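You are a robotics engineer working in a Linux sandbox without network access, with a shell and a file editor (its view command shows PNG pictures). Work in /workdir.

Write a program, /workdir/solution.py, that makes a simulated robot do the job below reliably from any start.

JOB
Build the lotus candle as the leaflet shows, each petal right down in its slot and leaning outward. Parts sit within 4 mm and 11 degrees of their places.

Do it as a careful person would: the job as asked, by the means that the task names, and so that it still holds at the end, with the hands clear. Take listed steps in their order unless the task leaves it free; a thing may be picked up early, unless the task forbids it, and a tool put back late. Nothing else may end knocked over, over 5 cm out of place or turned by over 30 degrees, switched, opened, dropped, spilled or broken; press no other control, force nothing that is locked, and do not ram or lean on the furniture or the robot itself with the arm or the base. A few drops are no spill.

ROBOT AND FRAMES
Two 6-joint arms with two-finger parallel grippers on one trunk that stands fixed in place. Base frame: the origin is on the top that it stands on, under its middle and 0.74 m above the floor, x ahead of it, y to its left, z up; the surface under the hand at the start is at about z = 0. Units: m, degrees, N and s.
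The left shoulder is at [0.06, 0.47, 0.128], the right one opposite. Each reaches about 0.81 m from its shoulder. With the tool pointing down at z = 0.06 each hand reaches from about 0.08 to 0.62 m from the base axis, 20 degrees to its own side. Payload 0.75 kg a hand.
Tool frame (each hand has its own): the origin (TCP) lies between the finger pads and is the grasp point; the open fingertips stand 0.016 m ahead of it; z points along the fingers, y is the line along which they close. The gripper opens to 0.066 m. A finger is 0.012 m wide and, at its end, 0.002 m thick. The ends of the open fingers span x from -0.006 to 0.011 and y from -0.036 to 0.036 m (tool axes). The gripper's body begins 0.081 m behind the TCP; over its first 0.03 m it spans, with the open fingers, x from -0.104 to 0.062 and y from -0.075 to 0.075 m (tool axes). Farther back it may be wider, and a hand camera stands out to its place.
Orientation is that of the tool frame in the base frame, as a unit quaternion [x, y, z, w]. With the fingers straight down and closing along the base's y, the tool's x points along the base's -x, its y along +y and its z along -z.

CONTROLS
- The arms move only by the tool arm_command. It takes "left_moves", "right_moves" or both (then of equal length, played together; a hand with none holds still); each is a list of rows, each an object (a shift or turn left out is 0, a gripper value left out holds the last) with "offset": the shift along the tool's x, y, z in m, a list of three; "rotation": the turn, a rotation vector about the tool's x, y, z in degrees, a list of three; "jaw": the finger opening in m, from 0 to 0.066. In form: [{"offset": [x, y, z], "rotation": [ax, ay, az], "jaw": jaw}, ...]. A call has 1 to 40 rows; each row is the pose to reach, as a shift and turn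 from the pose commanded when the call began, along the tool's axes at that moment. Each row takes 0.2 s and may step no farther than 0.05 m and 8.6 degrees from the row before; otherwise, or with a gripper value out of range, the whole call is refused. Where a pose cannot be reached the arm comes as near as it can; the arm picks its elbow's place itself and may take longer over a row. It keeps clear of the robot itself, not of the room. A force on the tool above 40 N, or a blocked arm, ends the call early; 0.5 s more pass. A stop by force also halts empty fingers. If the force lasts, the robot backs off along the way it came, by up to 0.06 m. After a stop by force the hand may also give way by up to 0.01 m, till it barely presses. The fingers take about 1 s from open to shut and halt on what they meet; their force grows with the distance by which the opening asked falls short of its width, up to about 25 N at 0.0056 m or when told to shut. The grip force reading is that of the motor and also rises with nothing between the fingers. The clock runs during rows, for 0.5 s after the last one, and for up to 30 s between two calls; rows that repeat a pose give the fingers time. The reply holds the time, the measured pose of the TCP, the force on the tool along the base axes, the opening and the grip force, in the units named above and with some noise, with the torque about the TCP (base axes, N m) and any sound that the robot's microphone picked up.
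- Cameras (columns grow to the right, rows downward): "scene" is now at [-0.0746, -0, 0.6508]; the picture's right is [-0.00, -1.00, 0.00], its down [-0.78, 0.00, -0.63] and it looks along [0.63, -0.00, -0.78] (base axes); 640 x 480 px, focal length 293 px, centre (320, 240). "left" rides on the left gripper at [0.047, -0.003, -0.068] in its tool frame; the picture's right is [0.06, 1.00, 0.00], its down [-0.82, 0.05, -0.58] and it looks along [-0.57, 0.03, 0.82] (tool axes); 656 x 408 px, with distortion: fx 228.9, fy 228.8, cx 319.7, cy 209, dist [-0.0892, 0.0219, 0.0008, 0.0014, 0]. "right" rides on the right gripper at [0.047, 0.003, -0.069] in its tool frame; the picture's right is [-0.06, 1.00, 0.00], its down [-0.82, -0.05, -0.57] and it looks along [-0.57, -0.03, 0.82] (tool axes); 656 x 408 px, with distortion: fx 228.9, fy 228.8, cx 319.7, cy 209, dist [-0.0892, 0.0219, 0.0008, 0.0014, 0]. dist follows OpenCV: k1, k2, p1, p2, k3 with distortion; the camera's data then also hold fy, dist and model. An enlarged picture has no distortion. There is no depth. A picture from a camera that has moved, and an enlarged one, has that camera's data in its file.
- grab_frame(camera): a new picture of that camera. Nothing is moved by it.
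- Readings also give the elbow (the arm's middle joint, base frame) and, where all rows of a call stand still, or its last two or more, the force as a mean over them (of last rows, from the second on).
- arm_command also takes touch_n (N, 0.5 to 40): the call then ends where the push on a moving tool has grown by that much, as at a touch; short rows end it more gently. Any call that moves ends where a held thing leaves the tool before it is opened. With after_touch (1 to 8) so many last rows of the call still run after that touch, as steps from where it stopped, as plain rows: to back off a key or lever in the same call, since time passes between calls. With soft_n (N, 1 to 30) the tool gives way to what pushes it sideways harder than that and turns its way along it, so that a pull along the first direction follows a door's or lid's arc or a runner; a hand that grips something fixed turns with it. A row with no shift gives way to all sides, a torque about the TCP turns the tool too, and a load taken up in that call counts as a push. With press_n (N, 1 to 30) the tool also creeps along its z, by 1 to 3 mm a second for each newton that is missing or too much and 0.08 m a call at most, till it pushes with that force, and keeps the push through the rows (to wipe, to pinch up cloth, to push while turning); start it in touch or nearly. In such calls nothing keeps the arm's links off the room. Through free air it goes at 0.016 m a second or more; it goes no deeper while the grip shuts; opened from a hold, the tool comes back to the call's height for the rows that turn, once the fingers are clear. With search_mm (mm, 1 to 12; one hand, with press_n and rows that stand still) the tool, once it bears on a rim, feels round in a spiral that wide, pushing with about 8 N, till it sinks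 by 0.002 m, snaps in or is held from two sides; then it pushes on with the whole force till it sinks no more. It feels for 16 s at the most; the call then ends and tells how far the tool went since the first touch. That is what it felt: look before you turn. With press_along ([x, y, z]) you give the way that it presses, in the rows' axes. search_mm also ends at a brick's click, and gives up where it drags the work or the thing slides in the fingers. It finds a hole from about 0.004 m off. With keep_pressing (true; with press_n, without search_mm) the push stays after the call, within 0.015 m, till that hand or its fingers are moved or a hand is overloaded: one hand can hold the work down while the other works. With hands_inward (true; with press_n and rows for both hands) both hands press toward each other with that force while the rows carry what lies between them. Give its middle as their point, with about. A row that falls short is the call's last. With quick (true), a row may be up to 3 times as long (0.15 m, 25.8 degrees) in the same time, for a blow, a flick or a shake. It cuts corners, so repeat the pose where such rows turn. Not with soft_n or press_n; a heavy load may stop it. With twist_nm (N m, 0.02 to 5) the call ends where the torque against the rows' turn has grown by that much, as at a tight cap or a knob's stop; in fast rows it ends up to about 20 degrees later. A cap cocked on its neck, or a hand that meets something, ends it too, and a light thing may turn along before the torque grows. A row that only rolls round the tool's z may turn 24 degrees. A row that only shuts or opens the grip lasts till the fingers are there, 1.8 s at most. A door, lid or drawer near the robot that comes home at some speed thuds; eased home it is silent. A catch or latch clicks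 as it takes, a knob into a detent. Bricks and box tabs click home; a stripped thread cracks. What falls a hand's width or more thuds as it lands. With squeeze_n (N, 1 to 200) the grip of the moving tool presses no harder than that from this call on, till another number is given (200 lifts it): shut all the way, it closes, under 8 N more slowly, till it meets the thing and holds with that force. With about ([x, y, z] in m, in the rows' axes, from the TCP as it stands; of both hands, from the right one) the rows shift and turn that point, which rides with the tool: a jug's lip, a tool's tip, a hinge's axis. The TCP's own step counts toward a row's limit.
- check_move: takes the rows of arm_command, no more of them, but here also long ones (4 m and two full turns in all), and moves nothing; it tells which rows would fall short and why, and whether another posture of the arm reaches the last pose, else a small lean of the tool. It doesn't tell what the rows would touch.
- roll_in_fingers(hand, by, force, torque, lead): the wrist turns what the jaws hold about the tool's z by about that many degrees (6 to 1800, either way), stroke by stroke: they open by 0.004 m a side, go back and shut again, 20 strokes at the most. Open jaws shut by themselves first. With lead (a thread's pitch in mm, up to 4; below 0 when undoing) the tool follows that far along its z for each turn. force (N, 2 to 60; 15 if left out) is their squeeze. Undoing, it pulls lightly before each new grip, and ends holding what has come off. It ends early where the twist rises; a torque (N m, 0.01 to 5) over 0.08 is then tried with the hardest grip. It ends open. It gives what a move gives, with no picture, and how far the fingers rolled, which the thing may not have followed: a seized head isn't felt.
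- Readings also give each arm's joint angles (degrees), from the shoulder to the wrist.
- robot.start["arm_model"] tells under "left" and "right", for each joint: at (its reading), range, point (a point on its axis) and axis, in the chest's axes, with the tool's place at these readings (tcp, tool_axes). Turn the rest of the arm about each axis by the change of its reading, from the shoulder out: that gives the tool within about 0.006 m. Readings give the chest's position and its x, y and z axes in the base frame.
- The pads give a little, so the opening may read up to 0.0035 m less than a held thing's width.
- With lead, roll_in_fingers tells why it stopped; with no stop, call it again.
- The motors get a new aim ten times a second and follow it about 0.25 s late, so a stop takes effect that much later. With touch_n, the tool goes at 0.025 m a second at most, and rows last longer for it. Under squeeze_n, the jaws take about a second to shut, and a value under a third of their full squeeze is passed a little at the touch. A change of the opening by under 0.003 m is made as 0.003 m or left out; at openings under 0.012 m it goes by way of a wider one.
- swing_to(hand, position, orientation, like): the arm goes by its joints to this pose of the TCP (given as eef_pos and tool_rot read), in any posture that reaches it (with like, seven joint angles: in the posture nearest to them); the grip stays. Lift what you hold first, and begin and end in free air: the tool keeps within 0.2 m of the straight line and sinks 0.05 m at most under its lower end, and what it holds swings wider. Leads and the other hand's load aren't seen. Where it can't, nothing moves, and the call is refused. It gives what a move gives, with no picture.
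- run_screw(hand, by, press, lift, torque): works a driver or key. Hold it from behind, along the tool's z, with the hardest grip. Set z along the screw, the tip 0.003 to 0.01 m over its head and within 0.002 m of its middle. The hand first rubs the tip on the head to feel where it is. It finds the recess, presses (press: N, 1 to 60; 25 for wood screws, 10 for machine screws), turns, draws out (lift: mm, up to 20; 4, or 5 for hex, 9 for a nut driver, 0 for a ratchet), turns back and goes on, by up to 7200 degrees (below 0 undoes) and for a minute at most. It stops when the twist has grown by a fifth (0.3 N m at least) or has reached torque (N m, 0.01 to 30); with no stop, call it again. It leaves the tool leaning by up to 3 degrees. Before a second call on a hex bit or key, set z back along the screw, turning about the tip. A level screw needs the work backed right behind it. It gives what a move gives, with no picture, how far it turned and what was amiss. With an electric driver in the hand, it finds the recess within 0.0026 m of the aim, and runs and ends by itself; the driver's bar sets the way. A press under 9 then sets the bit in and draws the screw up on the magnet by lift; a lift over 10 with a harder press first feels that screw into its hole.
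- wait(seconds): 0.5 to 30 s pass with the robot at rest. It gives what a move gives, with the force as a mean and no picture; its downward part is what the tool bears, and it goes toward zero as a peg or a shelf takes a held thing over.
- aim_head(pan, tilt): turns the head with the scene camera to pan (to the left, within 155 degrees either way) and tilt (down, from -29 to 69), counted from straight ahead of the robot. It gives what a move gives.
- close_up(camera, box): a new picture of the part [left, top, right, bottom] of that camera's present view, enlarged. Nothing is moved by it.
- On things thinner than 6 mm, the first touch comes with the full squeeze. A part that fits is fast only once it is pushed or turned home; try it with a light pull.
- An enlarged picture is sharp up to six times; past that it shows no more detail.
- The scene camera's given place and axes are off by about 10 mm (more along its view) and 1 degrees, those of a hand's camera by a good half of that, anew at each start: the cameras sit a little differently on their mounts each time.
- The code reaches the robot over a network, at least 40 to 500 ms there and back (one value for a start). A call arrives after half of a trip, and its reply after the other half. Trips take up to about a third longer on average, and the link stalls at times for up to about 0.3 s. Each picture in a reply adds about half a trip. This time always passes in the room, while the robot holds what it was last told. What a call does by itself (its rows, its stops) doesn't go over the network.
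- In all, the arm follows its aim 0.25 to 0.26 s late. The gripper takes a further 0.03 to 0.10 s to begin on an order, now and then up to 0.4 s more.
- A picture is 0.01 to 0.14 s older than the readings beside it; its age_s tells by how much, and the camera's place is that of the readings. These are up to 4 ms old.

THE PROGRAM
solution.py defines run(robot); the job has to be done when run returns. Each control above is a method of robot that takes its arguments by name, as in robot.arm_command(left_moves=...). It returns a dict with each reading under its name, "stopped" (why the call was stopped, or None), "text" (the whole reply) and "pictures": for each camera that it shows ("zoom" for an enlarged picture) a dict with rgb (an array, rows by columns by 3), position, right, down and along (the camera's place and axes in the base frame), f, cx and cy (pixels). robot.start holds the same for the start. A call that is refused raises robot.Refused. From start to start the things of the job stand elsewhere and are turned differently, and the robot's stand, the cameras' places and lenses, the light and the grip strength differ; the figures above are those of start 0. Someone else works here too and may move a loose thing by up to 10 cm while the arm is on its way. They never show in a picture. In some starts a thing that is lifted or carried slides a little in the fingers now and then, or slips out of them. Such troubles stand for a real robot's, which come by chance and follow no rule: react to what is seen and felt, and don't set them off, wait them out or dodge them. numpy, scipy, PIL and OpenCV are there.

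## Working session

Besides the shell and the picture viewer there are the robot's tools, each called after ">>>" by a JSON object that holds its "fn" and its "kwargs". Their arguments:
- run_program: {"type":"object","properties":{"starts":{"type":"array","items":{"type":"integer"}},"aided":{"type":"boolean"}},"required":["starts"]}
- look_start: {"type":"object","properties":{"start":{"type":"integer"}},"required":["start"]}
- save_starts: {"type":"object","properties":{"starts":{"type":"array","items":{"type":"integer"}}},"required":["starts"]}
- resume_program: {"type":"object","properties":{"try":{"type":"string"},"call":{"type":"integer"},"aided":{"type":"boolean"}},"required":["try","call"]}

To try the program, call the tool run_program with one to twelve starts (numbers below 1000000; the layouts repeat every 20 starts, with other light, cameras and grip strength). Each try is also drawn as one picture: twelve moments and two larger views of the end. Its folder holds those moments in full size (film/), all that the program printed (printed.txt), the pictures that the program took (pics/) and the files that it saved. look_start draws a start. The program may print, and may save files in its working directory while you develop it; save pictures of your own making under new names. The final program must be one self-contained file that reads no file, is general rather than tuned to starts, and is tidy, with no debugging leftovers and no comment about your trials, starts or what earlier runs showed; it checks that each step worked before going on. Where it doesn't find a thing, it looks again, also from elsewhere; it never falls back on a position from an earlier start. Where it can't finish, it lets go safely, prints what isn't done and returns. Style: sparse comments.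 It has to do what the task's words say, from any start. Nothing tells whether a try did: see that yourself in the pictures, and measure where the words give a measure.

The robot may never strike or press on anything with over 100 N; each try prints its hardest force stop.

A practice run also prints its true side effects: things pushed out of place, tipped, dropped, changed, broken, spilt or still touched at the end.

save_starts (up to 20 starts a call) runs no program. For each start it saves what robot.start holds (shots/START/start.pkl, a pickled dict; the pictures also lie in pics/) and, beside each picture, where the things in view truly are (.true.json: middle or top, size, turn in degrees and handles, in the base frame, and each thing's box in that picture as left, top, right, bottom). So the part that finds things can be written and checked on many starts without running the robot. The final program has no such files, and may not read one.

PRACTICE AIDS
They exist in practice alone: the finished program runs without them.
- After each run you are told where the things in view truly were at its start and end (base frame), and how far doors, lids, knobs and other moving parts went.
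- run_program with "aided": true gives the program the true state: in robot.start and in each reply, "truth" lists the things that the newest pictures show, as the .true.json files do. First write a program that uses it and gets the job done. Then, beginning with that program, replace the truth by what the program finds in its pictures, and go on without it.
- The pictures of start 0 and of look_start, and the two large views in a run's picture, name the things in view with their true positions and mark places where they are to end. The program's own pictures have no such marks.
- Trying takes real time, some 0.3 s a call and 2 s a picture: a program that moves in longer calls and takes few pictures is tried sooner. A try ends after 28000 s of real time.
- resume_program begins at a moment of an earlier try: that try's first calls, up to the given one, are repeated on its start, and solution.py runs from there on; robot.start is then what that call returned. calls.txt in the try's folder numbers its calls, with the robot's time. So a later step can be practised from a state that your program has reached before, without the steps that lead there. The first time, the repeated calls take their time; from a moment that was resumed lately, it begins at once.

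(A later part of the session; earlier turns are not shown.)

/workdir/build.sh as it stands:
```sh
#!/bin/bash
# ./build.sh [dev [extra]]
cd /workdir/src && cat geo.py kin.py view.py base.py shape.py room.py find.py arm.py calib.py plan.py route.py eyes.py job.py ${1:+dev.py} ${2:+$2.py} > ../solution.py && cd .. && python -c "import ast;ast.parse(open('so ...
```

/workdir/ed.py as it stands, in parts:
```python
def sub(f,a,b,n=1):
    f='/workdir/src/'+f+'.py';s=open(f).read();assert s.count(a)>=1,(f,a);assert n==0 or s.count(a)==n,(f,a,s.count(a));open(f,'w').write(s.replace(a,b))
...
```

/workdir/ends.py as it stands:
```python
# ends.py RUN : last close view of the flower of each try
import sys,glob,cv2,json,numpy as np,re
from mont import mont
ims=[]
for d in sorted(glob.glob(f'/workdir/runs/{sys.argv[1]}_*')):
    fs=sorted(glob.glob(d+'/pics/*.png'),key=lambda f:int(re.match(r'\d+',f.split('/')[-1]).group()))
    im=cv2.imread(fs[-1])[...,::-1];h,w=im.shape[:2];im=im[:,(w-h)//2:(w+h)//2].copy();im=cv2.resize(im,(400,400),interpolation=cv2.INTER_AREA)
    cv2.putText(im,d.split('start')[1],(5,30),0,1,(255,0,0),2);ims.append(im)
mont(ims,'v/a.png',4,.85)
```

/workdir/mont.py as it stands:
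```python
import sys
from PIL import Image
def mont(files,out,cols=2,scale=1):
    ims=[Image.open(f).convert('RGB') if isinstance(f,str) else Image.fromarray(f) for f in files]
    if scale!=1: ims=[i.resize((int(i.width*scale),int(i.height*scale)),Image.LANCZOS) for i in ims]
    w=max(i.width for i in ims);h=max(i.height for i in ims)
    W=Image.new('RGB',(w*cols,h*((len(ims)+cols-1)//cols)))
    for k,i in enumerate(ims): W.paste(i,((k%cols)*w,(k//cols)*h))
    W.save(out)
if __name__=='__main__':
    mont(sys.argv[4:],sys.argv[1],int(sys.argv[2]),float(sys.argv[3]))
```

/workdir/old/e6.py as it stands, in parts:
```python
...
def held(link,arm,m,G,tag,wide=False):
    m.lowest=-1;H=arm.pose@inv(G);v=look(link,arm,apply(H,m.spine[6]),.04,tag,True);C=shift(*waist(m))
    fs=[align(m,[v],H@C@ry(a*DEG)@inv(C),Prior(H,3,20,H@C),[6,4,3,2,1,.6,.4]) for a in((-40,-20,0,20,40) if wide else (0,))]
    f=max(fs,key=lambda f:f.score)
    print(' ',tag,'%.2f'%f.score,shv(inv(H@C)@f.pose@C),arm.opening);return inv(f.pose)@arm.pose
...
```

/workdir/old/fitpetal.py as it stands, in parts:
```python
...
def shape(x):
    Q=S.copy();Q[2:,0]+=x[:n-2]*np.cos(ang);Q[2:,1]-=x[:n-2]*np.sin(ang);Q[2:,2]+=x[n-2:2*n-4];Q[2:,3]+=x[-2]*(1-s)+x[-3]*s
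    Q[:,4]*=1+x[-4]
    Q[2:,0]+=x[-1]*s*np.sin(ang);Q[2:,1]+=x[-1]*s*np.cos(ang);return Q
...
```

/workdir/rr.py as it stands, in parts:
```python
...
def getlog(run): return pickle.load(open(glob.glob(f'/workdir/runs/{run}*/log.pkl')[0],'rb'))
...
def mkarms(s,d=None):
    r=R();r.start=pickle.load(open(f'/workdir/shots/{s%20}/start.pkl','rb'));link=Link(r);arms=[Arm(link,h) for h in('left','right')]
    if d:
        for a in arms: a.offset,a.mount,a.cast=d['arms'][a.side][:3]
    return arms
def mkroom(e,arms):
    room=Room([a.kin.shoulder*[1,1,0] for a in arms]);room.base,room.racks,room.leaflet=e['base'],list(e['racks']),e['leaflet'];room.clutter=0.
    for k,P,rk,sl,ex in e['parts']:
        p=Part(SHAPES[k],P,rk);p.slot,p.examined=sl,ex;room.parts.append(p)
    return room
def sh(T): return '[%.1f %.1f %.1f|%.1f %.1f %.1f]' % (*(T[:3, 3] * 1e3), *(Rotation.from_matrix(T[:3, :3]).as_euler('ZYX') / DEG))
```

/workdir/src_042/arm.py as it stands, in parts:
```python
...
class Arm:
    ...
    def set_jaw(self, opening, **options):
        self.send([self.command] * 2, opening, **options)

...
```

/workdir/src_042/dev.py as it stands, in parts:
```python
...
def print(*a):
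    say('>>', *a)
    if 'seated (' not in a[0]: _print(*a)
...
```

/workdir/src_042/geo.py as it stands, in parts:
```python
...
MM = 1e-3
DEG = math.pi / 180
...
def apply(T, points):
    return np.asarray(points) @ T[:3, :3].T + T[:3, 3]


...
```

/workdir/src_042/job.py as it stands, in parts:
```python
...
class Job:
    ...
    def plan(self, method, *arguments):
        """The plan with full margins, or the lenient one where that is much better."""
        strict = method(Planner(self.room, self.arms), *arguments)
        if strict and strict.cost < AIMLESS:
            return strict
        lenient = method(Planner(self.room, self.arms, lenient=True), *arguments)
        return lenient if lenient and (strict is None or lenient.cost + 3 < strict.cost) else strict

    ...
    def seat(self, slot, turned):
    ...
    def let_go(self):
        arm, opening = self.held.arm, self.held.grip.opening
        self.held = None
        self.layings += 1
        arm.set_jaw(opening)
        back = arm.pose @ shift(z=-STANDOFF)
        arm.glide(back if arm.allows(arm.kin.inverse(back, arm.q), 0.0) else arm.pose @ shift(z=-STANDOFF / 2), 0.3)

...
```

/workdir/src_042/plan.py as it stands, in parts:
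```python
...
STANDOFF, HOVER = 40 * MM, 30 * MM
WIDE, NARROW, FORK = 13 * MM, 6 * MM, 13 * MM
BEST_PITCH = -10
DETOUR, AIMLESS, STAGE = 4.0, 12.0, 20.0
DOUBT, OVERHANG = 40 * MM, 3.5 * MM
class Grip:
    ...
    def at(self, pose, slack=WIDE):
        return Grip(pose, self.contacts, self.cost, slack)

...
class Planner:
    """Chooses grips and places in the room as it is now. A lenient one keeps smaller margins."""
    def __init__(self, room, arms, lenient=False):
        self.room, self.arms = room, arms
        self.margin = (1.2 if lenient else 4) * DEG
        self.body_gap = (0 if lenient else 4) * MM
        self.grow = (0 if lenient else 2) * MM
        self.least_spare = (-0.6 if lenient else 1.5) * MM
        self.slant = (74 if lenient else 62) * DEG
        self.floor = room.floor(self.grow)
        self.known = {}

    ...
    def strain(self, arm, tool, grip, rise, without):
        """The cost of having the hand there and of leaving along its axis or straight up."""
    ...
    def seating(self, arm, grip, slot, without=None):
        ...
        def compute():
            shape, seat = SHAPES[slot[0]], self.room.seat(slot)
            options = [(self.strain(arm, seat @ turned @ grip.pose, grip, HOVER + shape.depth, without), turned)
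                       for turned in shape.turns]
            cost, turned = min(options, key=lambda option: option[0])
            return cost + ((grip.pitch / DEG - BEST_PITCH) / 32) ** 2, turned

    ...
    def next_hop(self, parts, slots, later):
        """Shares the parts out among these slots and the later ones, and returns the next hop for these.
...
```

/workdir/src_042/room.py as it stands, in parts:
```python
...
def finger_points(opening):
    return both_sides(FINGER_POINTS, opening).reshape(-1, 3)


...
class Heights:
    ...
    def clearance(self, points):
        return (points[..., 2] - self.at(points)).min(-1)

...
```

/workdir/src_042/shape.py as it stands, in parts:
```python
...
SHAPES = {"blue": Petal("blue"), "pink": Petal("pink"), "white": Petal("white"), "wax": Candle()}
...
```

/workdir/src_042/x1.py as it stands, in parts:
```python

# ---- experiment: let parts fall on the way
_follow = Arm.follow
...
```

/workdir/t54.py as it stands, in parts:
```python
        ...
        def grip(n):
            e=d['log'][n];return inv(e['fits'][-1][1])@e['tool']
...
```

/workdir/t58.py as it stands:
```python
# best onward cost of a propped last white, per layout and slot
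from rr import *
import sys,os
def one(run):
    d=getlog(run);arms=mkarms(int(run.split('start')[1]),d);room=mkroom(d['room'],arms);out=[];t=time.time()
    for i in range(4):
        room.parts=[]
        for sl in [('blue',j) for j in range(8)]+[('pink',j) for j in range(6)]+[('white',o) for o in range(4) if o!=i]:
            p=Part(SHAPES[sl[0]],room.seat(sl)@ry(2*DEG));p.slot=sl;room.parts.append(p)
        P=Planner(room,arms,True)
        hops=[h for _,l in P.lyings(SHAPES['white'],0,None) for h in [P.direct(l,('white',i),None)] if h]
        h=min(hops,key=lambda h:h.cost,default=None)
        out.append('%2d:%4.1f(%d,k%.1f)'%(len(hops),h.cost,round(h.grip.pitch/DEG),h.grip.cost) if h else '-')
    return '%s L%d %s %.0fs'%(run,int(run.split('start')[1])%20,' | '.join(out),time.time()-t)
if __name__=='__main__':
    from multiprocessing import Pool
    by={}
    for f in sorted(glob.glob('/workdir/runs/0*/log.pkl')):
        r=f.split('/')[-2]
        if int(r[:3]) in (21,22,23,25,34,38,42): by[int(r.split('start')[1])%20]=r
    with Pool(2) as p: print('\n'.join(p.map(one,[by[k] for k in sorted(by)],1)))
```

```bash
cd /workdir && cat ed.py && python - <<'E'
from ed import *
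sub('plan','DETOUR, AIMLESS, STAGE = 4.0, 12.0, 20.0','DETOUR, AWKWARD, AIMLESS, STAGE = 4.0, 12.0, 18.0, 26.0')
sub('plan','''        self.slant = (74 if lenient else 62) * DEG
''','''        self.slant = (74 if lenient else 62) * DEG
        self.release = NARROW if lenient else WIDE
''')
sub('plan','''            shape, seat = SHAPES[slot[0]], self.room.seat(slot)
            options = [(self.strain(arm, seat @ turned @ grip.pose, grip, HOVER + shape.depth, without), turned)
''','''            shape, seat, opened = SHAPES[slot[0]], self.room.seat(slot), grip.at(grip.pose, self.release)
            options = [(self.strain(arm, seat @ turned @ grip.pose, opened, HOVER + shape.depth, without), turned)
''')
sub('job','strict.cost < AIMLESS','strict.cost < AWKWARD')
sub('job','''        arm, opening = self.held.arm, self.held.grip.opening
        self.held = None
        self.layings += 1
        arm.set_jaw(opening)
''','''        """Opens the fingers, only a little where a neighbour is in their way, and backs off."""
        arm, width, heights = self.held.arm, self.held.grip.width, self.room.heights(self.held.part, 0)
        wide, narrow = (heights.clearance(apply(arm.pose, finger_points(width + slack))) for slack in (WIDE, NARROW))
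        self.held = None
        self.layings += 1
        arm.set_jaw(width + (NARROW if wide < min(narrow - MM, MM) else WIDE))
''')
E
grep -n "AIMLESS\|STAGE\|AWKWARD" src/*.py
sed 's/X\[.at.\] = .*/X["at"] = {17}/; s/let parts fall on the way/let the last white fall/' src/x1.py > src/x6.py; grep -n '"at"' src/x6.py
cat > t59.py <<'E'
# replay planning at a logged moment
from rr import *
import sys
for run,n,slot in [('042_start229',-8,0),('042_start230',-8,2),('042_start239',260,2)]:
    d=getlog(run);arms=mkarms(int(run.split('start')[1]),d)
    e=[e for e in d['log'] if sum(p[3] is not None for p in e['room']['parts'])==17 and any(p[0]=='white' and not p[3] and not p[2] and p[4] for p in e['room']['parts'])]
    for ee in (e[0],e[6]):
        room=mkroom(ee['room'],arms);part=[p for p in room.parts if p.shape.kind=='white' and not p.slot]
        for len_ in (False,True):
            t=time.time();h=Planner(room,arms,len_).next_hop(part,[('white',slot)],[])
            print(run,len_,sh(part[0].pose),h and (h.arm.side,h.slot,round(h.grip.pitch/DEG),h.grip.cost,round(h.cost,1)),'%.0fs'%(time.time()-t))
E
time python t59.py
```

```text
def sub(f,a,b,n=1):
    f='/workdir/src/'+f+'.py';s=open(f).read();assert s.count(a)>=1,(f,a);assert n==0 or s.count(a)==n,(f,a,s.count(a));open(f,'w').write(s.replace(a,b))
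def between(f,a,b,new):
    f='/workdir/src/'+f+'.py';s=open(f).read();assert s.count(a)==1,(f,a,s.count(a));i=s.index(a);j=s.index(b,i+1) if b else len(s);open(f,'w').write(s[:i]+new+s[j:])
src/job.py:51:        if strict and strict.cost < AWKWARD:
src/plan.py:9:DETOUR, AWKWARD, AIMLESS, STAGE = 4.0, 12.0, 18.0, 26.0
src/plan.py:90:            found += [(cost + stage * STAGE + drop / (5 * MM), moved(pose, [0, 0, drop]), stage)] * int(drop < 9 * MM)
src/plan.py:290:        return min([hop.cost for hop in hops if hop] + [AIMLESS + 5 * abs(lying.pose[1, 3])])
src/plan.py:317:        options = [(hop.cost + min([way[0] for way in releases(kind, hop.grip, self.slant)] + [4 * STAGE]), hop)
src/plan.py:323:            cost = hop.cost + (laying.cost if laying else 4 * STAGE)
src/plan.py:402:            relayed = min([self.onward(lying, 0, [(slots + later)[j]], None) for _, lying in samples], default=AIMLESS)
10:        X["at"] = {17}
042_start229 False [375.4 -338.8 23.3|-32.0 82.3 -2.5] ('right', None, -60, 0.0, np.float64(19.1)) 4s
042_start229 True [375.4 -338.8 23.3|-32.0 82.3 -2.5] ('right', None, -80, 0.0, np.float64(8.4)) 6s
042_start229 False [237.8 14.7 1.7|85.7 59.0 0.0] ('left', None, -60, 0.0, np.float64(18.9)) 4s
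042_start229 True [237.8 14.7 1.7|85.7 59.0 0.0] ('right', None, -60, 0.0, np.float64(7.7)) 7s
042_start230 False [412.5 -397.7 22.7|0.9 80.0 -15.2] ('right', None, -80, 0.0, np.float64(19.2)) 2s
042_start230 True [412.5 -397.7 22.7|0.9 80.0 -15.2] ('right', None, -80, 0.0, np.float64(8.9)) 5s
042_start230 False [404.6 7.4 1.7|90.4 59.0 0.0] ('left', None, -60, 0.0, np.float64(18.1)) 3s
042_start230 True [404.6 7.4 1.7|90.4 59.0 0.0] ('right', None, -70, 0.0, np.float64(8.8)) 6s
042_start239 False [353.5 -205.3 2.4|118.9 81.0 3.2] ('right', None, -90, 0.0, np.float64(19.5)) 7s
042_start239 True [353.5 -205.3 2.4|118.9 81.0 3.2] ('right', None, -80, 0.0, np.float64(19.0)) 10s
042_start239 False [267.0 -151.6 1.7|-96.2 59.0 0.0] ('right', None, -70, 0.0, np.float64(18.9)) 7s
042_start239 True [267.0 -151.6 1.7|-96.2 59.0 0.0] ('right', None, -70, np.float64(0.5458596911497932), np.float64(9.5)) 11s
real	1m13.362s
user	1m13.200s
sys	0m0.232s
```

```bash
cd /workdir && ./build.sh dev x6
```

```text
2849 solution.py
```

>>> {"fn": "run_program", "kwargs": {"starts": [249,250,259,242,244,258]}}

```text
start 249: the program ran to its end; ended at 998 s after 536 calls; force stops 0; side effects: none; picture: runs/044_start249/film.png
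truly, at the start (base frame, m): lotus base middle [0.335, -0.095, 0.026], turned -84.0 degrees; lotus petal middle [0.276, 0.23, 0.035], turned -90.0 degrees; lotus petal middle [0.276, 0.16, 0.035], turned -90.0 degrees; lotus petal middle [0.276, 0.09, 0.035], turned -90.0 degrees; lotus petal middle [0.255, 0.348, 0.002], turned 42.0 degrees; lotus petal middle [0.346, 0.16, 0.035], turned -90.0 degrees; lotus petal middle [0.346, 0.09, 0.035], turned -90.0 degrees; lotus petal middle [0.47, 0.311, 0.002], turned -172.0 degrees; lotus petal middle [0.416, 0.107, 0.035], turned -90.0 degrees; lotus petal middle [0.237, -0.308, 0.039], turned -92.0 degrees; lotus petal middle [0.235, -0.378, 0.039], turned -92.0 degrees; lotus petal middle [0.233, -0.448, 0.039], turned -92.0 degrees; lotus petal middle [0.307, -0.31, 0.039], turned -92.0 degrees; lotus petal middle [0.305, -0.38, 0.039], turned -92.0 degrees; lotus petal middle [0.303, -0.45, 0.039], turned -92.0 degrees; lotus petal middle [0.37, -0.303, 0.038], turned -92.0 degrees
truly, at the end (base frame, m): lotus base middle [0.335, -0.095, 0.026], turned -84.0 degrees; lotus petal middle [0.293, -0.016, 0.04], turned 28.0 degrees; lotus petal middle [0.25, -0.07, 0.04], turned 73.0 degrees; lotus petal middle [0.257, -0.138, 0.04], turned 118.0 degrees; lotus petal middle [0.31, -0.181, 0.04], turned 163.0 degrees; lotus petal middle [0.421, -0.121, 0.04], turned -107.0 degrees; lotus petal middle [0.414, -0.053, 0.04], turned -62.0 degrees; lotus petal middle [0.378, -0.174, 0.04], turned -152.0 degrees; lotus petal middle [0.361, -0.01, 0.04], turned -17.0 degrees; lotus petal middle [0.276, -0.102, 0.057], turned 96.0 degrees; lotus petal middle [0.371, -0.144, 0.057], turned -144.0 degrees; lotus petal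 middle [0.395, -0.089, 0.057], turned -84.0 degrees; lotus petal middle [0.3, -0.047, 0.057], turned 36.0 degrees; lotus petal middle [0.36, -0.041, 0.057], turned -24.0 degrees; lotus petal middle [0.311, -0.15, 0.057], turned 156.0 degrees; lotus petal middle [0.361, -0.116, 0.069], turned -129.0 degrees
DROP white 17 [ 389. -257.  129.] from base 170
Trouble: dropped
The lotus candle is built.
time 997 calls 536 seated 19

start 250: the program ran to its end; ended at 1643 s after 728 calls; force stops 0; side effects: none; picture: runs/044_start250/film.png
truly, at the start (base frame, m): lotus base middle [0.29, -0.094, 0.026], turned -90.0 degrees; lotus petal middle [0.276, 0.23, 0.035], turned -90.0 degrees; lotus petal middle [0.14, 0.057, 0.002], turned 129.0 degrees; lotus petal middle [0.276, 0.09, 0.035], turned -90.0 degrees; lotus petal middle [0.202, 0.304, 0.002], turned 180.0 degrees; lotus petal middle [0.346, 0.16, 0.035], turned -90.0 degrees; lotus petal middle [0.346, 0.09, 0.035], turned -90.0 degrees; lotus petal middle [0.439, 0.175, 0.019], turned 118.0 degrees; lotus petal middle [0.416, 0.107, 0.035], turned -90.0 degrees; lotus petal middle [0.189, -0.288, 0.002], turned -82.0 degrees; lotus petal middle [0.281, -0.369, 0.039], turned -93.0 degrees; lotus petal middle [0.227, -0.441, 0.015], turned -114.0 degrees; lotus petal middle [0.355, -0.303, 0.039], turned -93.0 degrees; lotus petal middle [0.351, -0.373, 0.039], turned -93.0 degrees; lotus petal middle [0.348, -0.443, 0.039], turned -93.0 degrees; lotus petal middle [0.418, -0.297, 0.038], turned -93.0 degrees
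truly, at the end (base frame, m): lotus base middle [0.358, -0.131, 0.026], turned -92.0 degrees; lotus petal middle [0.327, -0.047, 0.04], turned 21.0 degrees; lotus petal middle [0.389, -0.215, 0.04], turned -159.0 degrees; lotus petal middle [0.442, -0.1, 0.04], turned -69.0 degrees; lotus petal middle [0.44, -0.168, 0.04], turned -114.0 degrees; lotus petal middle [0.276, -0.095, 0.04], turned 66.0 degrees; lotus petal middle [0.274, -0.163, 0.04], turned 111.0 degrees; lotus petal middle [0.321, -0.213, 0.04], turned 156.0 degrees; lotus petal middle [0.395, -0.05, 0.04], turned -24.0 degrees; lotus petal middle [0.386, -0.185, 0.057], turned -152.0 degrees; lotus petal middle [0.39, -0.081, 0.057], turned -32.0 degrees; lotus petal middle [0.329, -0.079, 0.057], turned 28.0 degrees; lotus petal middle [0.298, -0.13, 0.057], turned 88.0 degrees; lotus petal middle [0.326, -0.183, 0.057], turned 148.0 degrees; lotus petal middle [0.418, -0.134, 0.057], turned -92.0 degrees; lotus petal middle [0.381, -0.155, 0.069], turned -137.0 degrees
DROP white 17 [ 418. -294.  113.] from base 174
Trouble: dropped
The lotus candle is built.
time 1639 calls 728 seated 19

start 259: the program ran to its end; ended at 1147 s after 571 calls; force stops 0; side effects: none; picture: runs/044_start259/film.png
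truly, at the start (base frame, m): lotus base middle [0.293, -0.029, 0.026], turned -95.0 degrees; lotus petal middle [0.226, 0.28, 0.035], turned -90.0 degrees; lotus petal middle [0.226, 0.21, 0.035], turned -90.0 degrees; lotus petal middle [0.226, 0.14, 0.035], turned -90.0 degrees; lotus petal middle [0.194, 0.355, 0.002], turned 94.0 degrees; lotus petal middle [0.296, 0.21, 0.035], turned -90.0 degrees; lotus petal middle [0.296, 0.14, 0.035], turned -90.0 degrees; lotus petal middle [0.487, 0.271, 0.002], turned 159.0 degrees; lotus petal middle [0.366, 0.157, 0.035], turned -90.0 degrees; lotus petal middle [0.19, -0.256, 0.002], turned -177.0 degrees; lotus petal middle [0.238, -0.306, 0.039], turned -96.0 degrees; lotus petal middle [0.119, -0.357, 0.002], turned 114.0 degrees; lotus petal middle [0.315, -0.244, 0.039], turned -96.0 degrees; lotus petal middle [0.308, -0.314, 0.039], turned -96.0 degrees; lotus petal middle [0.3, -0.383, 0.039], turned -96.0 degrees; lotus petal middle [0.379, -0.242, 0.038], turned -96.0 degrees
truly, at the end (base frame, m): lotus base middle [0.293, -0.029, 0.026], turned -95.0 degrees; lotus petal middle [0.319, -0.115, 0.04], turned -163.0 degrees; lotus petal middle [0.267, 0.056, 0.04], turned 17.0 degrees; lotus petal middle [0.379, -0.002, 0.04], turned -73.0 degrees; lotus petal middle [0.373, -0.07, 0.04], turned -118.0 degrees; lotus petal middle [0.335, 0.05, 0.04], turned -28.0 degrees; lotus petal middle [0.214, 0.012, 0.04], turned 62.0 degrees; lotus petal middle [0.251, -0.108, 0.04], turned 152.0 degrees; lotus petal middle [0.208, -0.056, 0.04], turned 107.0 degrees; lotus petal middle [0.353, -0.034, 0.057], turned -95.0 degrees; lotus petal middle [0.327, 0.02, 0.057], turned -35.0 degrees; lotus petal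 middle [0.259, -0.078, 0.057], turned 145.0 degrees; lotus petal middle [0.233, -0.024, 0.057], turned 85.0 degrees; lotus petal middle [0.319, -0.083, 0.057], turned -155.0 degrees; lotus petal middle [0.268, 0.025, 0.057], turned 25.0 degrees; lotus petal middle [0.318, -0.008, 0.069], turned -50.0 degrees
DROP white 17 [ 350. -209.  126.] from base 190
Trouble: dropped
The lotus candle is built.
time 1146 calls 571 seated 19

start 242: the program ran to its end; ended at 1231 s after 549 calls; force stops 0; side effects: none; picture: runs/044_start242/film.png
truly, at the start (base frame, m): lotus base middle [0.311, -0.083, 0.026], turned -95.0 degrees; lotus petal middle [0.253, 0.236, 0.035], turned -89.0 degrees; lotus petal middle [0.254, 0.166, 0.035], turned -89.0 degrees; lotus petal middle [0.255, 0.096, 0.035], turned -89.0 degrees; lotus petal middle [0.349, 0.36, 0.002], turned -65.0 degrees; lotus petal middle [0.324, 0.167, 0.035], turned -89.0 degrees; lotus petal middle [0.325, 0.097, 0.035], turned -89.0 degrees; lotus petal middle [0.443, 0.228, 0.002], turned -3.0 degrees; lotus petal middle [0.394, 0.116, 0.035], turned -89.0 degrees; lotus petal middle [0.286, -0.265, 0.039], turned -86.0 degrees; lotus petal middle [0.29, -0.335, 0.039], turned -86.0 degrees; lotus petal middle [0.157, -0.344, 0.002], turned -111.0 degrees; lotus petal middle [0.356, -0.26, 0.039], turned -86.0 degrees; lotus petal middle [0.36, -0.33, 0.039], turned -86.0 degrees; lotus petal middle [0.364, -0.4, 0.039], turned -86.0 degrees; lotus petal middle [0.418, -0.248, 0.038], turned -86.0 degrees
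truly, at the end (base frame, m): lotus base middle [0.311, -0.083, 0.026], turned -95.0 degrees; lotus petal middle [0.284, 0.002, 0.04], turned 18.0 degrees; lotus petal middle [0.352, -0.004, 0.04], turned -27.0 degrees; lotus petal middle [0.397, -0.056, 0.04], turned -72.0 degrees; lotus petal middle [0.338, -0.168, 0.04], turned -162.0 degrees; lotus petal middle [0.271, -0.163, 0.04], turned 153.0 degrees; lotus petal middle [0.226, -0.109, 0.04], turned 108.0 degrees; lotus petal middle [0.391, -0.124, 0.04], turned -117.0 degrees; lotus petal middle [0.232, -0.042, 0.04], turned 63.0 degrees; lotus petal middle [0.345, -0.034, 0.057], turned -35.0 degrees; lotus petal middle [0.252, -0.078, 0.057], turned 85.0 degrees; lotus petal middle [0.278, -0.133, 0.057], turned 145.0 degrees; lotus petal middle [0.286, -0.029, 0.057], turned 25.0 degrees; lotus petal middle [0.337, -0.137, 0.057], turned -155.0 degrees; lotus petal middle [0.371, -0.087, 0.057], turned -95.0 degrees; lotus petal middle [0.333, -0.108, 0.069], turned -140.0 degrees
DROP white 17 [ 251. -159.  113.] from base 91
Trouble: dropped
The lotus candle is built.
time 1227 calls 549 seated 19

start 244: the program ran to its end; ended at 1562 s after 770 calls; force stops 0; side effects: none; picture: runs/044_start244/film.png
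truly, at the start (base frame, m): lotus base middle [0.333, 0.008, 0.026], turned -95.0 degrees; lotus petal middle [0.27, 0.327, 0.035], turned -92.0 degrees; lotus petal middle [0.267, 0.257, 0.035], turned -92.0 degrees; lotus petal middle [0.264, 0.187, 0.035], turned -92.0 degrees; lotus petal middle [0.382, 0.392, 0.002], turned -165.0 degrees; lotus petal middle [0.337, 0.254, 0.035], turned -92.0 degrees; lotus petal middle [0.334, 0.184, 0.035], turned -92.0 degrees; lotus petal middle [0.552, 0.226, 0.004], turned 179.0 degrees; lotus petal middle [0.405, 0.199, 0.035], turned -92.0 degrees; lotus petal middle [0.151, -0.239, 0.039], turned -71.0 degrees; lotus petal middle [0.174, -0.305, 0.039], turned -71.0 degrees; lotus petal middle [0.196, -0.372, 0.039], turned -71.0 degrees; lotus petal middle [0.218, -0.216, 0.039], turned -71.0 degrees; lotus petal middle [0.24, -0.283, 0.039], turned -71.0 degrees; lotus petal middle [0.263, -0.349, 0.039], turned -71.0 degrees; lotus petal middle [0.275, -0.188, 0.038], turned -71.0 degrees
truly, at the end (base frame, m): lotus base middle [0.333, 0.008, 0.026], turned -95.0 degrees; lotus petal middle [0.375, 0.087, 0.04], turned -28.0 degrees; lotus petal middle [0.419, 0.034, 0.04], turned -73.0 degrees; lotus petal middle [0.306, 0.093, 0.04], turned 17.0 degrees; lotus petal middle [0.292, -0.072, 0.04], turned 152.0 degrees; lotus petal middle [0.248, -0.019, 0.04], turned 107.0 degrees; lotus petal middle [0.254, 0.049, 0.04], turned 62.0 degrees; lotus petal middle [0.413, -0.033, 0.04], turned -117.0 degrees; lotus petal middle [0.36, -0.078, 0.04], turned -163.0 degrees; lotus petal middle [0.359, -0.047, 0.057], turned -155.0 degrees; lotus petal middle [0.273, 0.013, 0.057], turned 85.0 degrees; lotus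 petal middle [0.299, -0.042, 0.057], turned 145.0 degrees; lotus petal middle [0.367, 0.057, 0.057], turned -35.0 degrees; lotus petal middle [0.308, 0.062, 0.057], turned 25.0 degrees; lotus petal middle [0.393, 0.002, 0.057], turned -95.0 degrees; lotus petal middle [0.308, -0.014, 0.069], turned 130.0 degrees
DROP white 17 [380. -83. 146.] from base 96
Trouble: dropped
The lotus candle is built.
time 1561 calls 770 seated 19

start 258: the program ran to its end; ended at 1027 s after 566 calls; force stops 0; side effects: none; picture: runs/044_start258/film.png
truly, at the start (base frame, m): lotus base middle [0.34, -0.114, 0.026], turned -97.0 degrees; lotus petal middle [0.165, 0.225, 0.017], turned -76.0 degrees; lotus petal middle [0.242, 0.184, 0.035], turned -61.0 degrees; lotus petal middle [0.277, 0.123, 0.035], turned -61.0 degrees; lotus petal middle [0.266, 0.329, 0.016], turned 165.0 degrees; lotus petal middle [0.303, 0.218, 0.035], turned -61.0 degrees; lotus petal middle [0.338, 0.157, 0.035], turned -61.0 degrees; lotus petal middle [0.548, 0.183, 0.002], turned -173.0 degrees; lotus petal middle [0.39, 0.207, 0.035], turned -61.0 degrees; lotus petal middle [0.253, -0.336, 0.039], turned -92.0 degrees; lotus petal middle [0.25, -0.406, 0.039], turned -92.0 degrees; lotus petal middle [0.247, -0.476, 0.039], turned -92.0 degrees; lotus petal middle [0.323, -0.339, 0.039], turned -92.0 degrees; lotus petal middle [0.32, -0.409, 0.039], turned -92.0 degrees; lotus petal middle [0.277, -0.549, 0.002], turned -177.0 degrees; lotus petal middle [0.386, -0.333, 0.038], turned -92.0 degrees
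truly, at the end (base frame, m): lotus base middle [0.34, -0.114, 0.026], turned -97.0 degrees; lotus petal middle [0.297, -0.192, 0.04], turned 150.0 degrees; lotus petal middle [0.365, -0.2, 0.04], turned -165.0 degrees; lotus petal middle [0.254, -0.138, 0.04], turned 105.0 degrees; lotus petal middle [0.385, -0.036, 0.04], turned -30.0 degrees; lotus petal middle [0.317, -0.028, 0.04], turned 15.0 degrees; lotus petal middle [0.427, -0.091, 0.04], turned -75.0 degrees; lotus petal middle [0.418, -0.158, 0.04], turned -120.0 degrees; lotus petal middle [0.263, -0.07, 0.04], turned 60.0 degrees; lotus petal middle [0.281, -0.106, 0.057], turned 83.0 degrees; lotus petal middle [0.4, -0.122, 0.057], turned -97.0 degrees; lotus petal middle [0.377, -0.066, 0.057], turned -37.0 degrees; lotus petal middle [0.305, -0.162, 0.057], turned 143.0 degrees; lotus petal middle [0.317, -0.059, 0.057], turned 23.0 degrees; lotus petal middle [0.364, -0.169, 0.057], turned -157.0 degrees; lotus petal middle [0.361, -0.14, 0.069], turned -142.0 degrees
The blue petal is not as expected; looking again.
DROP white 17 [ 370. -386.  111.] from base 272
Trouble: dropped
The lotus candle is built.
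time 1025 calls 566 seated 19
```

```bash
cd /workdir; cp -r src src_044; for s in 249 250 259 242 244 258; do echo == $s; grep -n "DROP\|plan \| lay \|identify\|>>\|push\|make_room\|set_down\|search" runs/044_start$s/dev.txt | awk '/DROP/{f=1} f' | cut -c1-150 | head -40; done; python ends.py 044; python meas.py 044
```

```text
== 249
318: 818.1 #445 DROP
322: 820.8 #447 >> Trouble: dropped
328: 843.5 #461 identify 1s [165, 166] ('[392.6 -253.1 2.7|60.6 81.6 -0.4]', False)
329: 843.5 #461 plan 5s w31 right L [392.6 -253.1 2.7|60.6 81.6 -0.4]->('table', ('white', 1)) p-99 k0.2 c20.9 open13
330: 843.5 #461 plan 8s w31 right L [392.6 -253.1 2.7|60.6 81.6 -0.4]->('table', ('white', 1)) p-109 k0.3 c8.8 open13
334: 876.8 #471 lay [377.8 -540.3 2.2|88.0 59.0 0.0]
337: 895.4 #476 plan 7s w31 right L [377.8 -540.3 1.7|88.0 59.0 0.0]->('table', ('white', 1)) p-59 k0.0 c18.1 open13
338: 895.4 #476 plan 10s w31 right L [377.8 -540.3 1.7|88.0 59.0 0.0]->('white', 1) p-25 k4.0 c7.6 open13
354: 946.0 #499 >> The white petal is seated (18 of 19).
359: 964.9 #511 identify 1s [181, 182] ('[157.7 -106.8 0.1|56.4 0.6 0.1]', False)
360: 964.9 #511 plan 1s w31 right L [157.7 -106.8 0.1|56.4 0.6 0.1]->('wax', 0) p-9 k0.0 c0.0 open13
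374: 991.6 #528 >> The candle is seated (19 of 19).
377: 997.2 #536 >> The lotus candle is built.
== 250
404:1483.0 #638 DROP
408:1486.3 #640 >> Trouble: dropped
414:1520.6 #654 identify 1s [221, 222] ('[418.5 -292.1 14.2|-2.3 5.7 12.4]', False)
415:1520.6 #654 plan 0s w31 right L [418.5 -292.1 14.2|-2.3 5.7 12.4]->('white', 3) p-10 k0.0 c0.7 open13
429:1557.1 #675 >> The white petal is seated (18 of 19).
434:1577.8 #687 identify 0s [233, 234] ('[134.0 -176.8 0.1|94.8 0.2 -0.1]', False)
435:1577.8 #687 plan 0s w31 right L [134.0 -176.8 0.1|94.8 0.2 -0.1]->('wax', 0) p-10 k0.0 c0.0 open13
457:1632.5 #720 >> The candle is seated (19 of 19).
460:1639.1 #728 >> The lotus candle is built.
== 259
343: 944.0 #478 DROP
346: 947.2 #480 >> Trouble: dropped
352: 966.2 #494 identify 1s [174, 175] ('[366.6 -198.0 2.9|71.5 81.7 8.4]', False)
353: 966.2 #494 plan 9s w31 right L [366.6 -198.0 2.9|71.5 81.7 8.4]->('table', ('white', 1)) p-80 k0.2 c19.4 open13
354: 966.2 #494 plan 16s w31 right L [366.6 -198.0 2.9|71.5 81.7 8.4]->('table', ('white', 1)) p-90 k0.0 c8.0 open13
358:1001.9 #500 lay [406.1 -165.7 2.2|-95.9 59.0 0.0]
361:1026.7 #505 plan 9s w31 right L [406.1 -165.7 1.7|-95.9 59.0 0.0]->('table', ('white', 1)) p-70 k0.0 c18.9 open13
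362:1026.7 #505 plan 11s w31 right L [406.1 -165.7 1.7|-95.9 59.0 0.0]->('white', 1) p-24 k4.0 c7.6 open13
376:1077.7 #523 >> The white petal is seated (18 of 19).
381:1097.2 #535 identify 1s [189, 190] ('[129.6 -112.5 0.0|103.5 0.2 -0.1]', False)
382:1097.2 #535 plan 1s w31 left L [129.6 -112.5 0.0|-76.5 -0.2 0.1]->('wax', 0) p-10 k0.0 c0.1 open13
409:1139.6 #563 >> The candle is seated (19 of 19).
412:1145.8 #571 >> The lotus candle is built.
== 242
335:1020.0 #465 DROP
338:1023.3 #467 >> Trouble: dropped
344:1058.8 #481 identify 1s [173, 174] ('[220.7 -128.0 15.3|55.6 86.3 -176.1]', False)
345:1058.8 #481 plan 6s w31 right L [220.7 -128.0 15.3|55.6 86.3 -176.1]->('table', ('white', 1)) p-80 k0.2 c19.5 open13
346:1058.8 #481 plan 10s w31 right L [220.7 -128.0 15.3|55.6 86.3 -176.1]->('table', ('white', 1)) p-80 k0.0 c8.1 open13
350:1094.7 #489 lay [444.8 -490.6 2.2|92.5 59.0 0.0]
353:1116.4 #494 plan 6s w31 right L [444.8 -490.6 1.7|92.5 59.0 0.0]->('table', ('white', 1)) p-80 k0.0 c18.5 open13
354:1116.4 #494 plan 11s w31 right L [444.8 -490.6 1.7|92.5 59.0 0.0]->('white', 1) p-34 k4.0 c7.3 open13
368:1168.9 #513 >> The white petal is seated (18 of 19).
373:1191.4 #525 identify 1s [188, 189] ('[124.1 -110.2 0.2|58.7 0.1 -0.7]', False)
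374:1191.4 #525 plan 1s w31 right L [124.1 -110.2 0.2|58.7 0.1 -0.7]->('wax', 0) p-10 k0.0 c0.0 open13
388:1220.3 #541 >> The candle is seated (19 of 19).
391:1226.8 #549 >> The lotus candle is built.
== 244
386: 843.9 #505 DROP
389: 846.6 #507 >> Trouble: dropped
395: 870.1 #521 identify 2s [180, 181] ('[393.5 -36.2 27.6|75.1 -64.3 -0.3]', False)
396: 870.1 #521 plan 3s None
397: 870.1 #521 plan 5s None
398: 870.1 #521 make_room 
402: 902.0 #527 lay [240.0 -88.6 1.6|-90.0 39.6 0.0]
410: 941.7 #544 identify 3s [188, 189] ('[393.7 -36.2 27.5|73.9 -64.3 0.1]', False)
411: 941.7 #544 plan 16s w31 right L [393.7 -36.2 27.5|73.9 -64.3 0.1]->('table', None) p29 k0.0 c29.4 open13
412: 941.7 #544 plan 15s w31 right L [393.7 -36.2 27.5|73.9 -64.3 0.1]->('table', None) p20 k0.0 c29.2 open13
416: 981.5 #551 lay [165.1 -131.3 1.2|-150.0 22.7 0.0]
422:1030.9 #561 identify 1s [193, 194] ('[240.5 -85.3 2.1|-92.2 68.5 -1.8]', False)
423:1030.9 #561 plan 2s w37 right L [240.5 -85.3 2.1|-92.2 68.5 -1.8]->('table', ('pink', 5)) p-59 k0.0 c18.1 open13
424:1030.9 #561 plan 8s w37 right L [240.5 -85.3 2.1|-92.2 68.5 -1.8]->('table', ('pink', 5)) p-59 k0.0 c18.1 open13
428:1052.2 #567 lay [120.8 6.7 2.9|60.0 68.8 0.0]
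431:1071.1 #572 plan 3s w37 left L [120.8 6.7 2.3|60.0 68.8 0.0]->('table', ('pink', 5)) p-70 k0.0 c18.1 open13
432:1071.1 #572 plan 9s w37 left L [120.8 6.7 2.3|60.0 68.8 0.0]->('table', ('pink', 5)) p-70 k0.0 c18.1 open13
437:1102.0 #581 lay [106.7 20.8 2.8|30.0 68.8 0.0]
444:1155.1 #593 lay [431.5 405.3 2.2|-92.5 59.0 0.0]
447:1188.3 #599 plan 10s w37 left L [106.7 20.8 2.3|30.0 68.8 0.0]->('table', ('pink', 5)) p-50 k0.0 c18.1 open13
448:1188.3 #599 plan 14s w37 left L [106.7 20.8 2.3|30.0 68.8 0.0]->('table', ('pink', 5)) p-70 k0.0 c2.1 open13
452:1226.3 #608 lay [173.3 130.8 3.0|150.0 68.8 0.0]
455:1256.5 #614 plan 8s w37 left L [173.3 130.8 2.3|150.0 68.8 0.0]->('table', ('pink', 5)) p-50 k0.0 c18.1 open13
456:1256.5 #614 plan 0s w37 left L [173.3 130.8 2.3|150.0 68.8 0.0]->('pink', 5) p-30 k0.4 c2.0 open13
473:1301.0 #637 >> The pink petal is seated (16 of 19).
478:1317.1 #649 identify 1s [217, 218] ('[432.4 405.8 1.7|-93.2 57.9 -0.3]', False)
481:1331.8 #655 identify 0s [219, 220] ('[165.9 -130.3 2.7|-137.3 80.2 13.8]', False)
482:1331.8 #655 plan 6s w31 left L [432.4 405.8 1.7|-93.2 57.9 -0.3]->('table', ('white', 1)) p-69 k0.0 c18.9 open13
483:1331.8 #655 plan 5s w31 left L [432.4 405.8 1.7|-93.2 57.9 -0.3]->('white', 3) p-20 k0.0 c2.2 open13
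501:1376.2 #675 >> The white petal is seated (17 of 19).
502:1376.2 #675 plan 5s w31 right L [165.9 -130.3 2.7|-137.3 80.2 13.8]->('table', ('white', 1)) p-80 k0.0 c18.9 open13
503:1376.2 #675 plan 9s w31 right L [165.9 -130.3 2.7|-137.3 80.2 13.8]->('table', ('white', 1)) p-80 k0.0 c7.8 open13
507:1414.5 #687 lay [378.8 -406.3 2.2|108.0 59.0 -0.0]
510:1436.6 #692 plan 6s w31 right L [378.8 -406.3 1.7|108.0 59.0 -0.0]->('table', ('white', 1)) p-70 k0.0 c18.7 open13
511:1436.6 #692 plan 14s w31 right L [378.8 -406.3 1.7|108.0 59.0 -0.0]->('white', 1) p-25 k4.0 c7.6 open13
532:1498.9 #724 >> The white petal is seated (18 of 19).
537:1516.1 #736 identify 1s [244, 245] ('[191.8 -66.7 0.2|-76.4 0.5 -0.5]', False)
538:1516.1 #736 plan 0s w31 left L [191.8 -66.7 0.2|-76.4 0.5 -0.5]->('wax', 0) p-9 k0.0 c0.0 open13
556:1555.3 #762 >> The candle is seated (19 of 19).
559:1561.2 #770 >> The lotus candle is built.
== 258
350: 933.9 #499 DROP
354: 936.8 #501 >> Trouble: dropped
358: 942.8 #511 plan 0s w31 right R [372.0 -386.7 8.1|-3.7 3.4 0.1]->('white', 0) p9 k0.0 c1.1 open13
372: 977.6 #529 >> The white petal is seated (18 of 19).
377: 994.3 #541 identify 1s [187, 188] ('[180.8 -262.3 0.0|1.8 -0.0 0.1]', False)
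378: 994.3 #541 plan 0s w31 right L [180.8 -262.3 0.0|1.8 -0.0 0.1]->('wax', 0) p-10 k0.0 c0.0 open13
392:1019.8 #558 >> The candle is seated (19 of 19).
395:1025.4 #566 >> The lotus candle is built.
242 0.55 wh 0.4mm 1° (0.96) | wh 0.9mm 1° (0.96) | wh 0.9mm 1° (1.00) | wh 1.3mm 1° (0.95) | wa 2.3mm 1° (1.00)
244 0.54 wh 1.1mm 2° (1.00) | wh 1.2mm 2° (1.00) | wh 0.3mm 1° (1.00) | wh 0.5mm 1° (0.84) | wa 3.3mm 1° (0.98)
249 0.60 wh 0.4mm 1° (1.00) | wh 1.0mm 1° (1.00) | wh 0.3mm 1° (0.95) | wh 1.2mm 1° (0.93) | wa 2.4mm 1° (1.00)
250 0.58 wh 0.6mm 1° (0.98) | wh 0.5mm 1° (1.00) | wh 1.2mm 2° (0.97) | wh 0.9mm 1° (0.89) | wa 3.2mm 2° (0.98)
258 0.57 wh 1.1mm 2° (1.00) | wh 1.3mm 2° (1.00) | wh 1.6mm 3° (1.00) | wh 0.3mm 0° (0.86) | wa 2.5mm 1° (0.98)
259 0.56 wh 0.6mm 1° (1.00) | wh 0.5mm 1° (0.98) | wh 2.0mm 4° (0.96) | wh 0.7mm 1° (0.95) | wa 2.8mm 1° (0.96)
```

View /workdir/v/a.png

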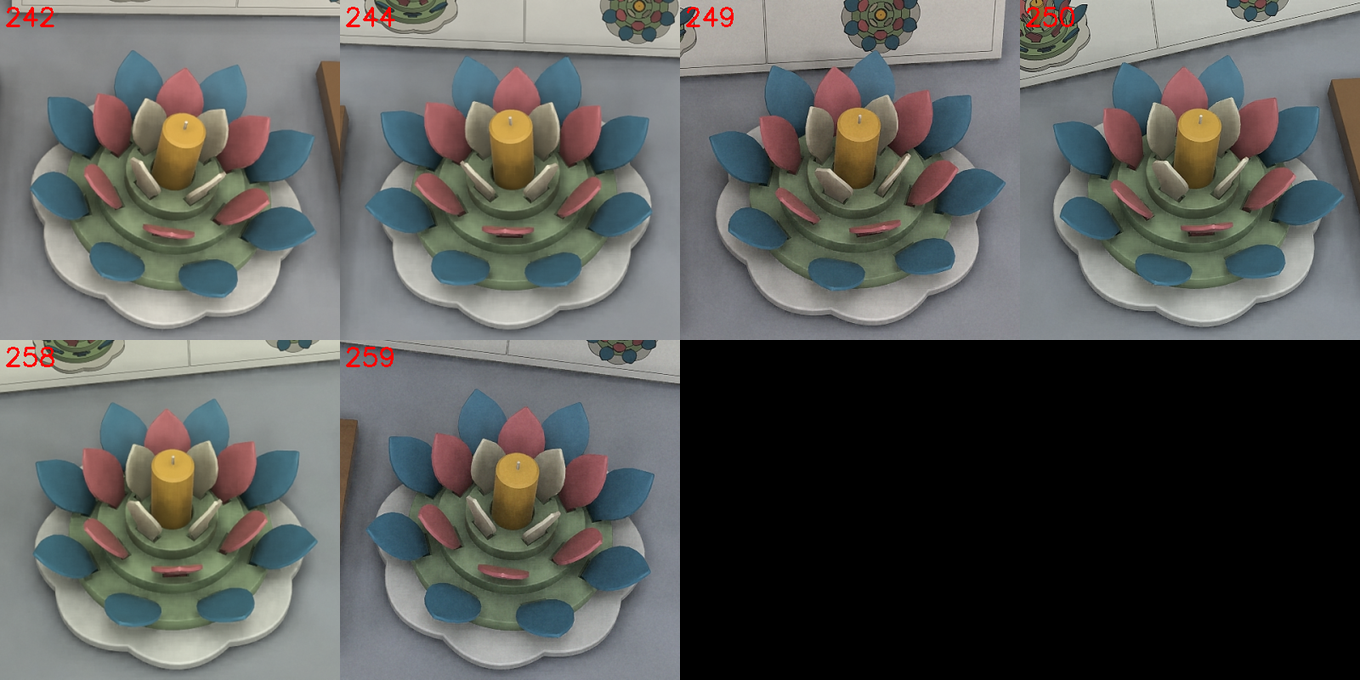

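```bash
cd /workdir && ./build.sh dev x1
```

```text
2849 solution.py
```

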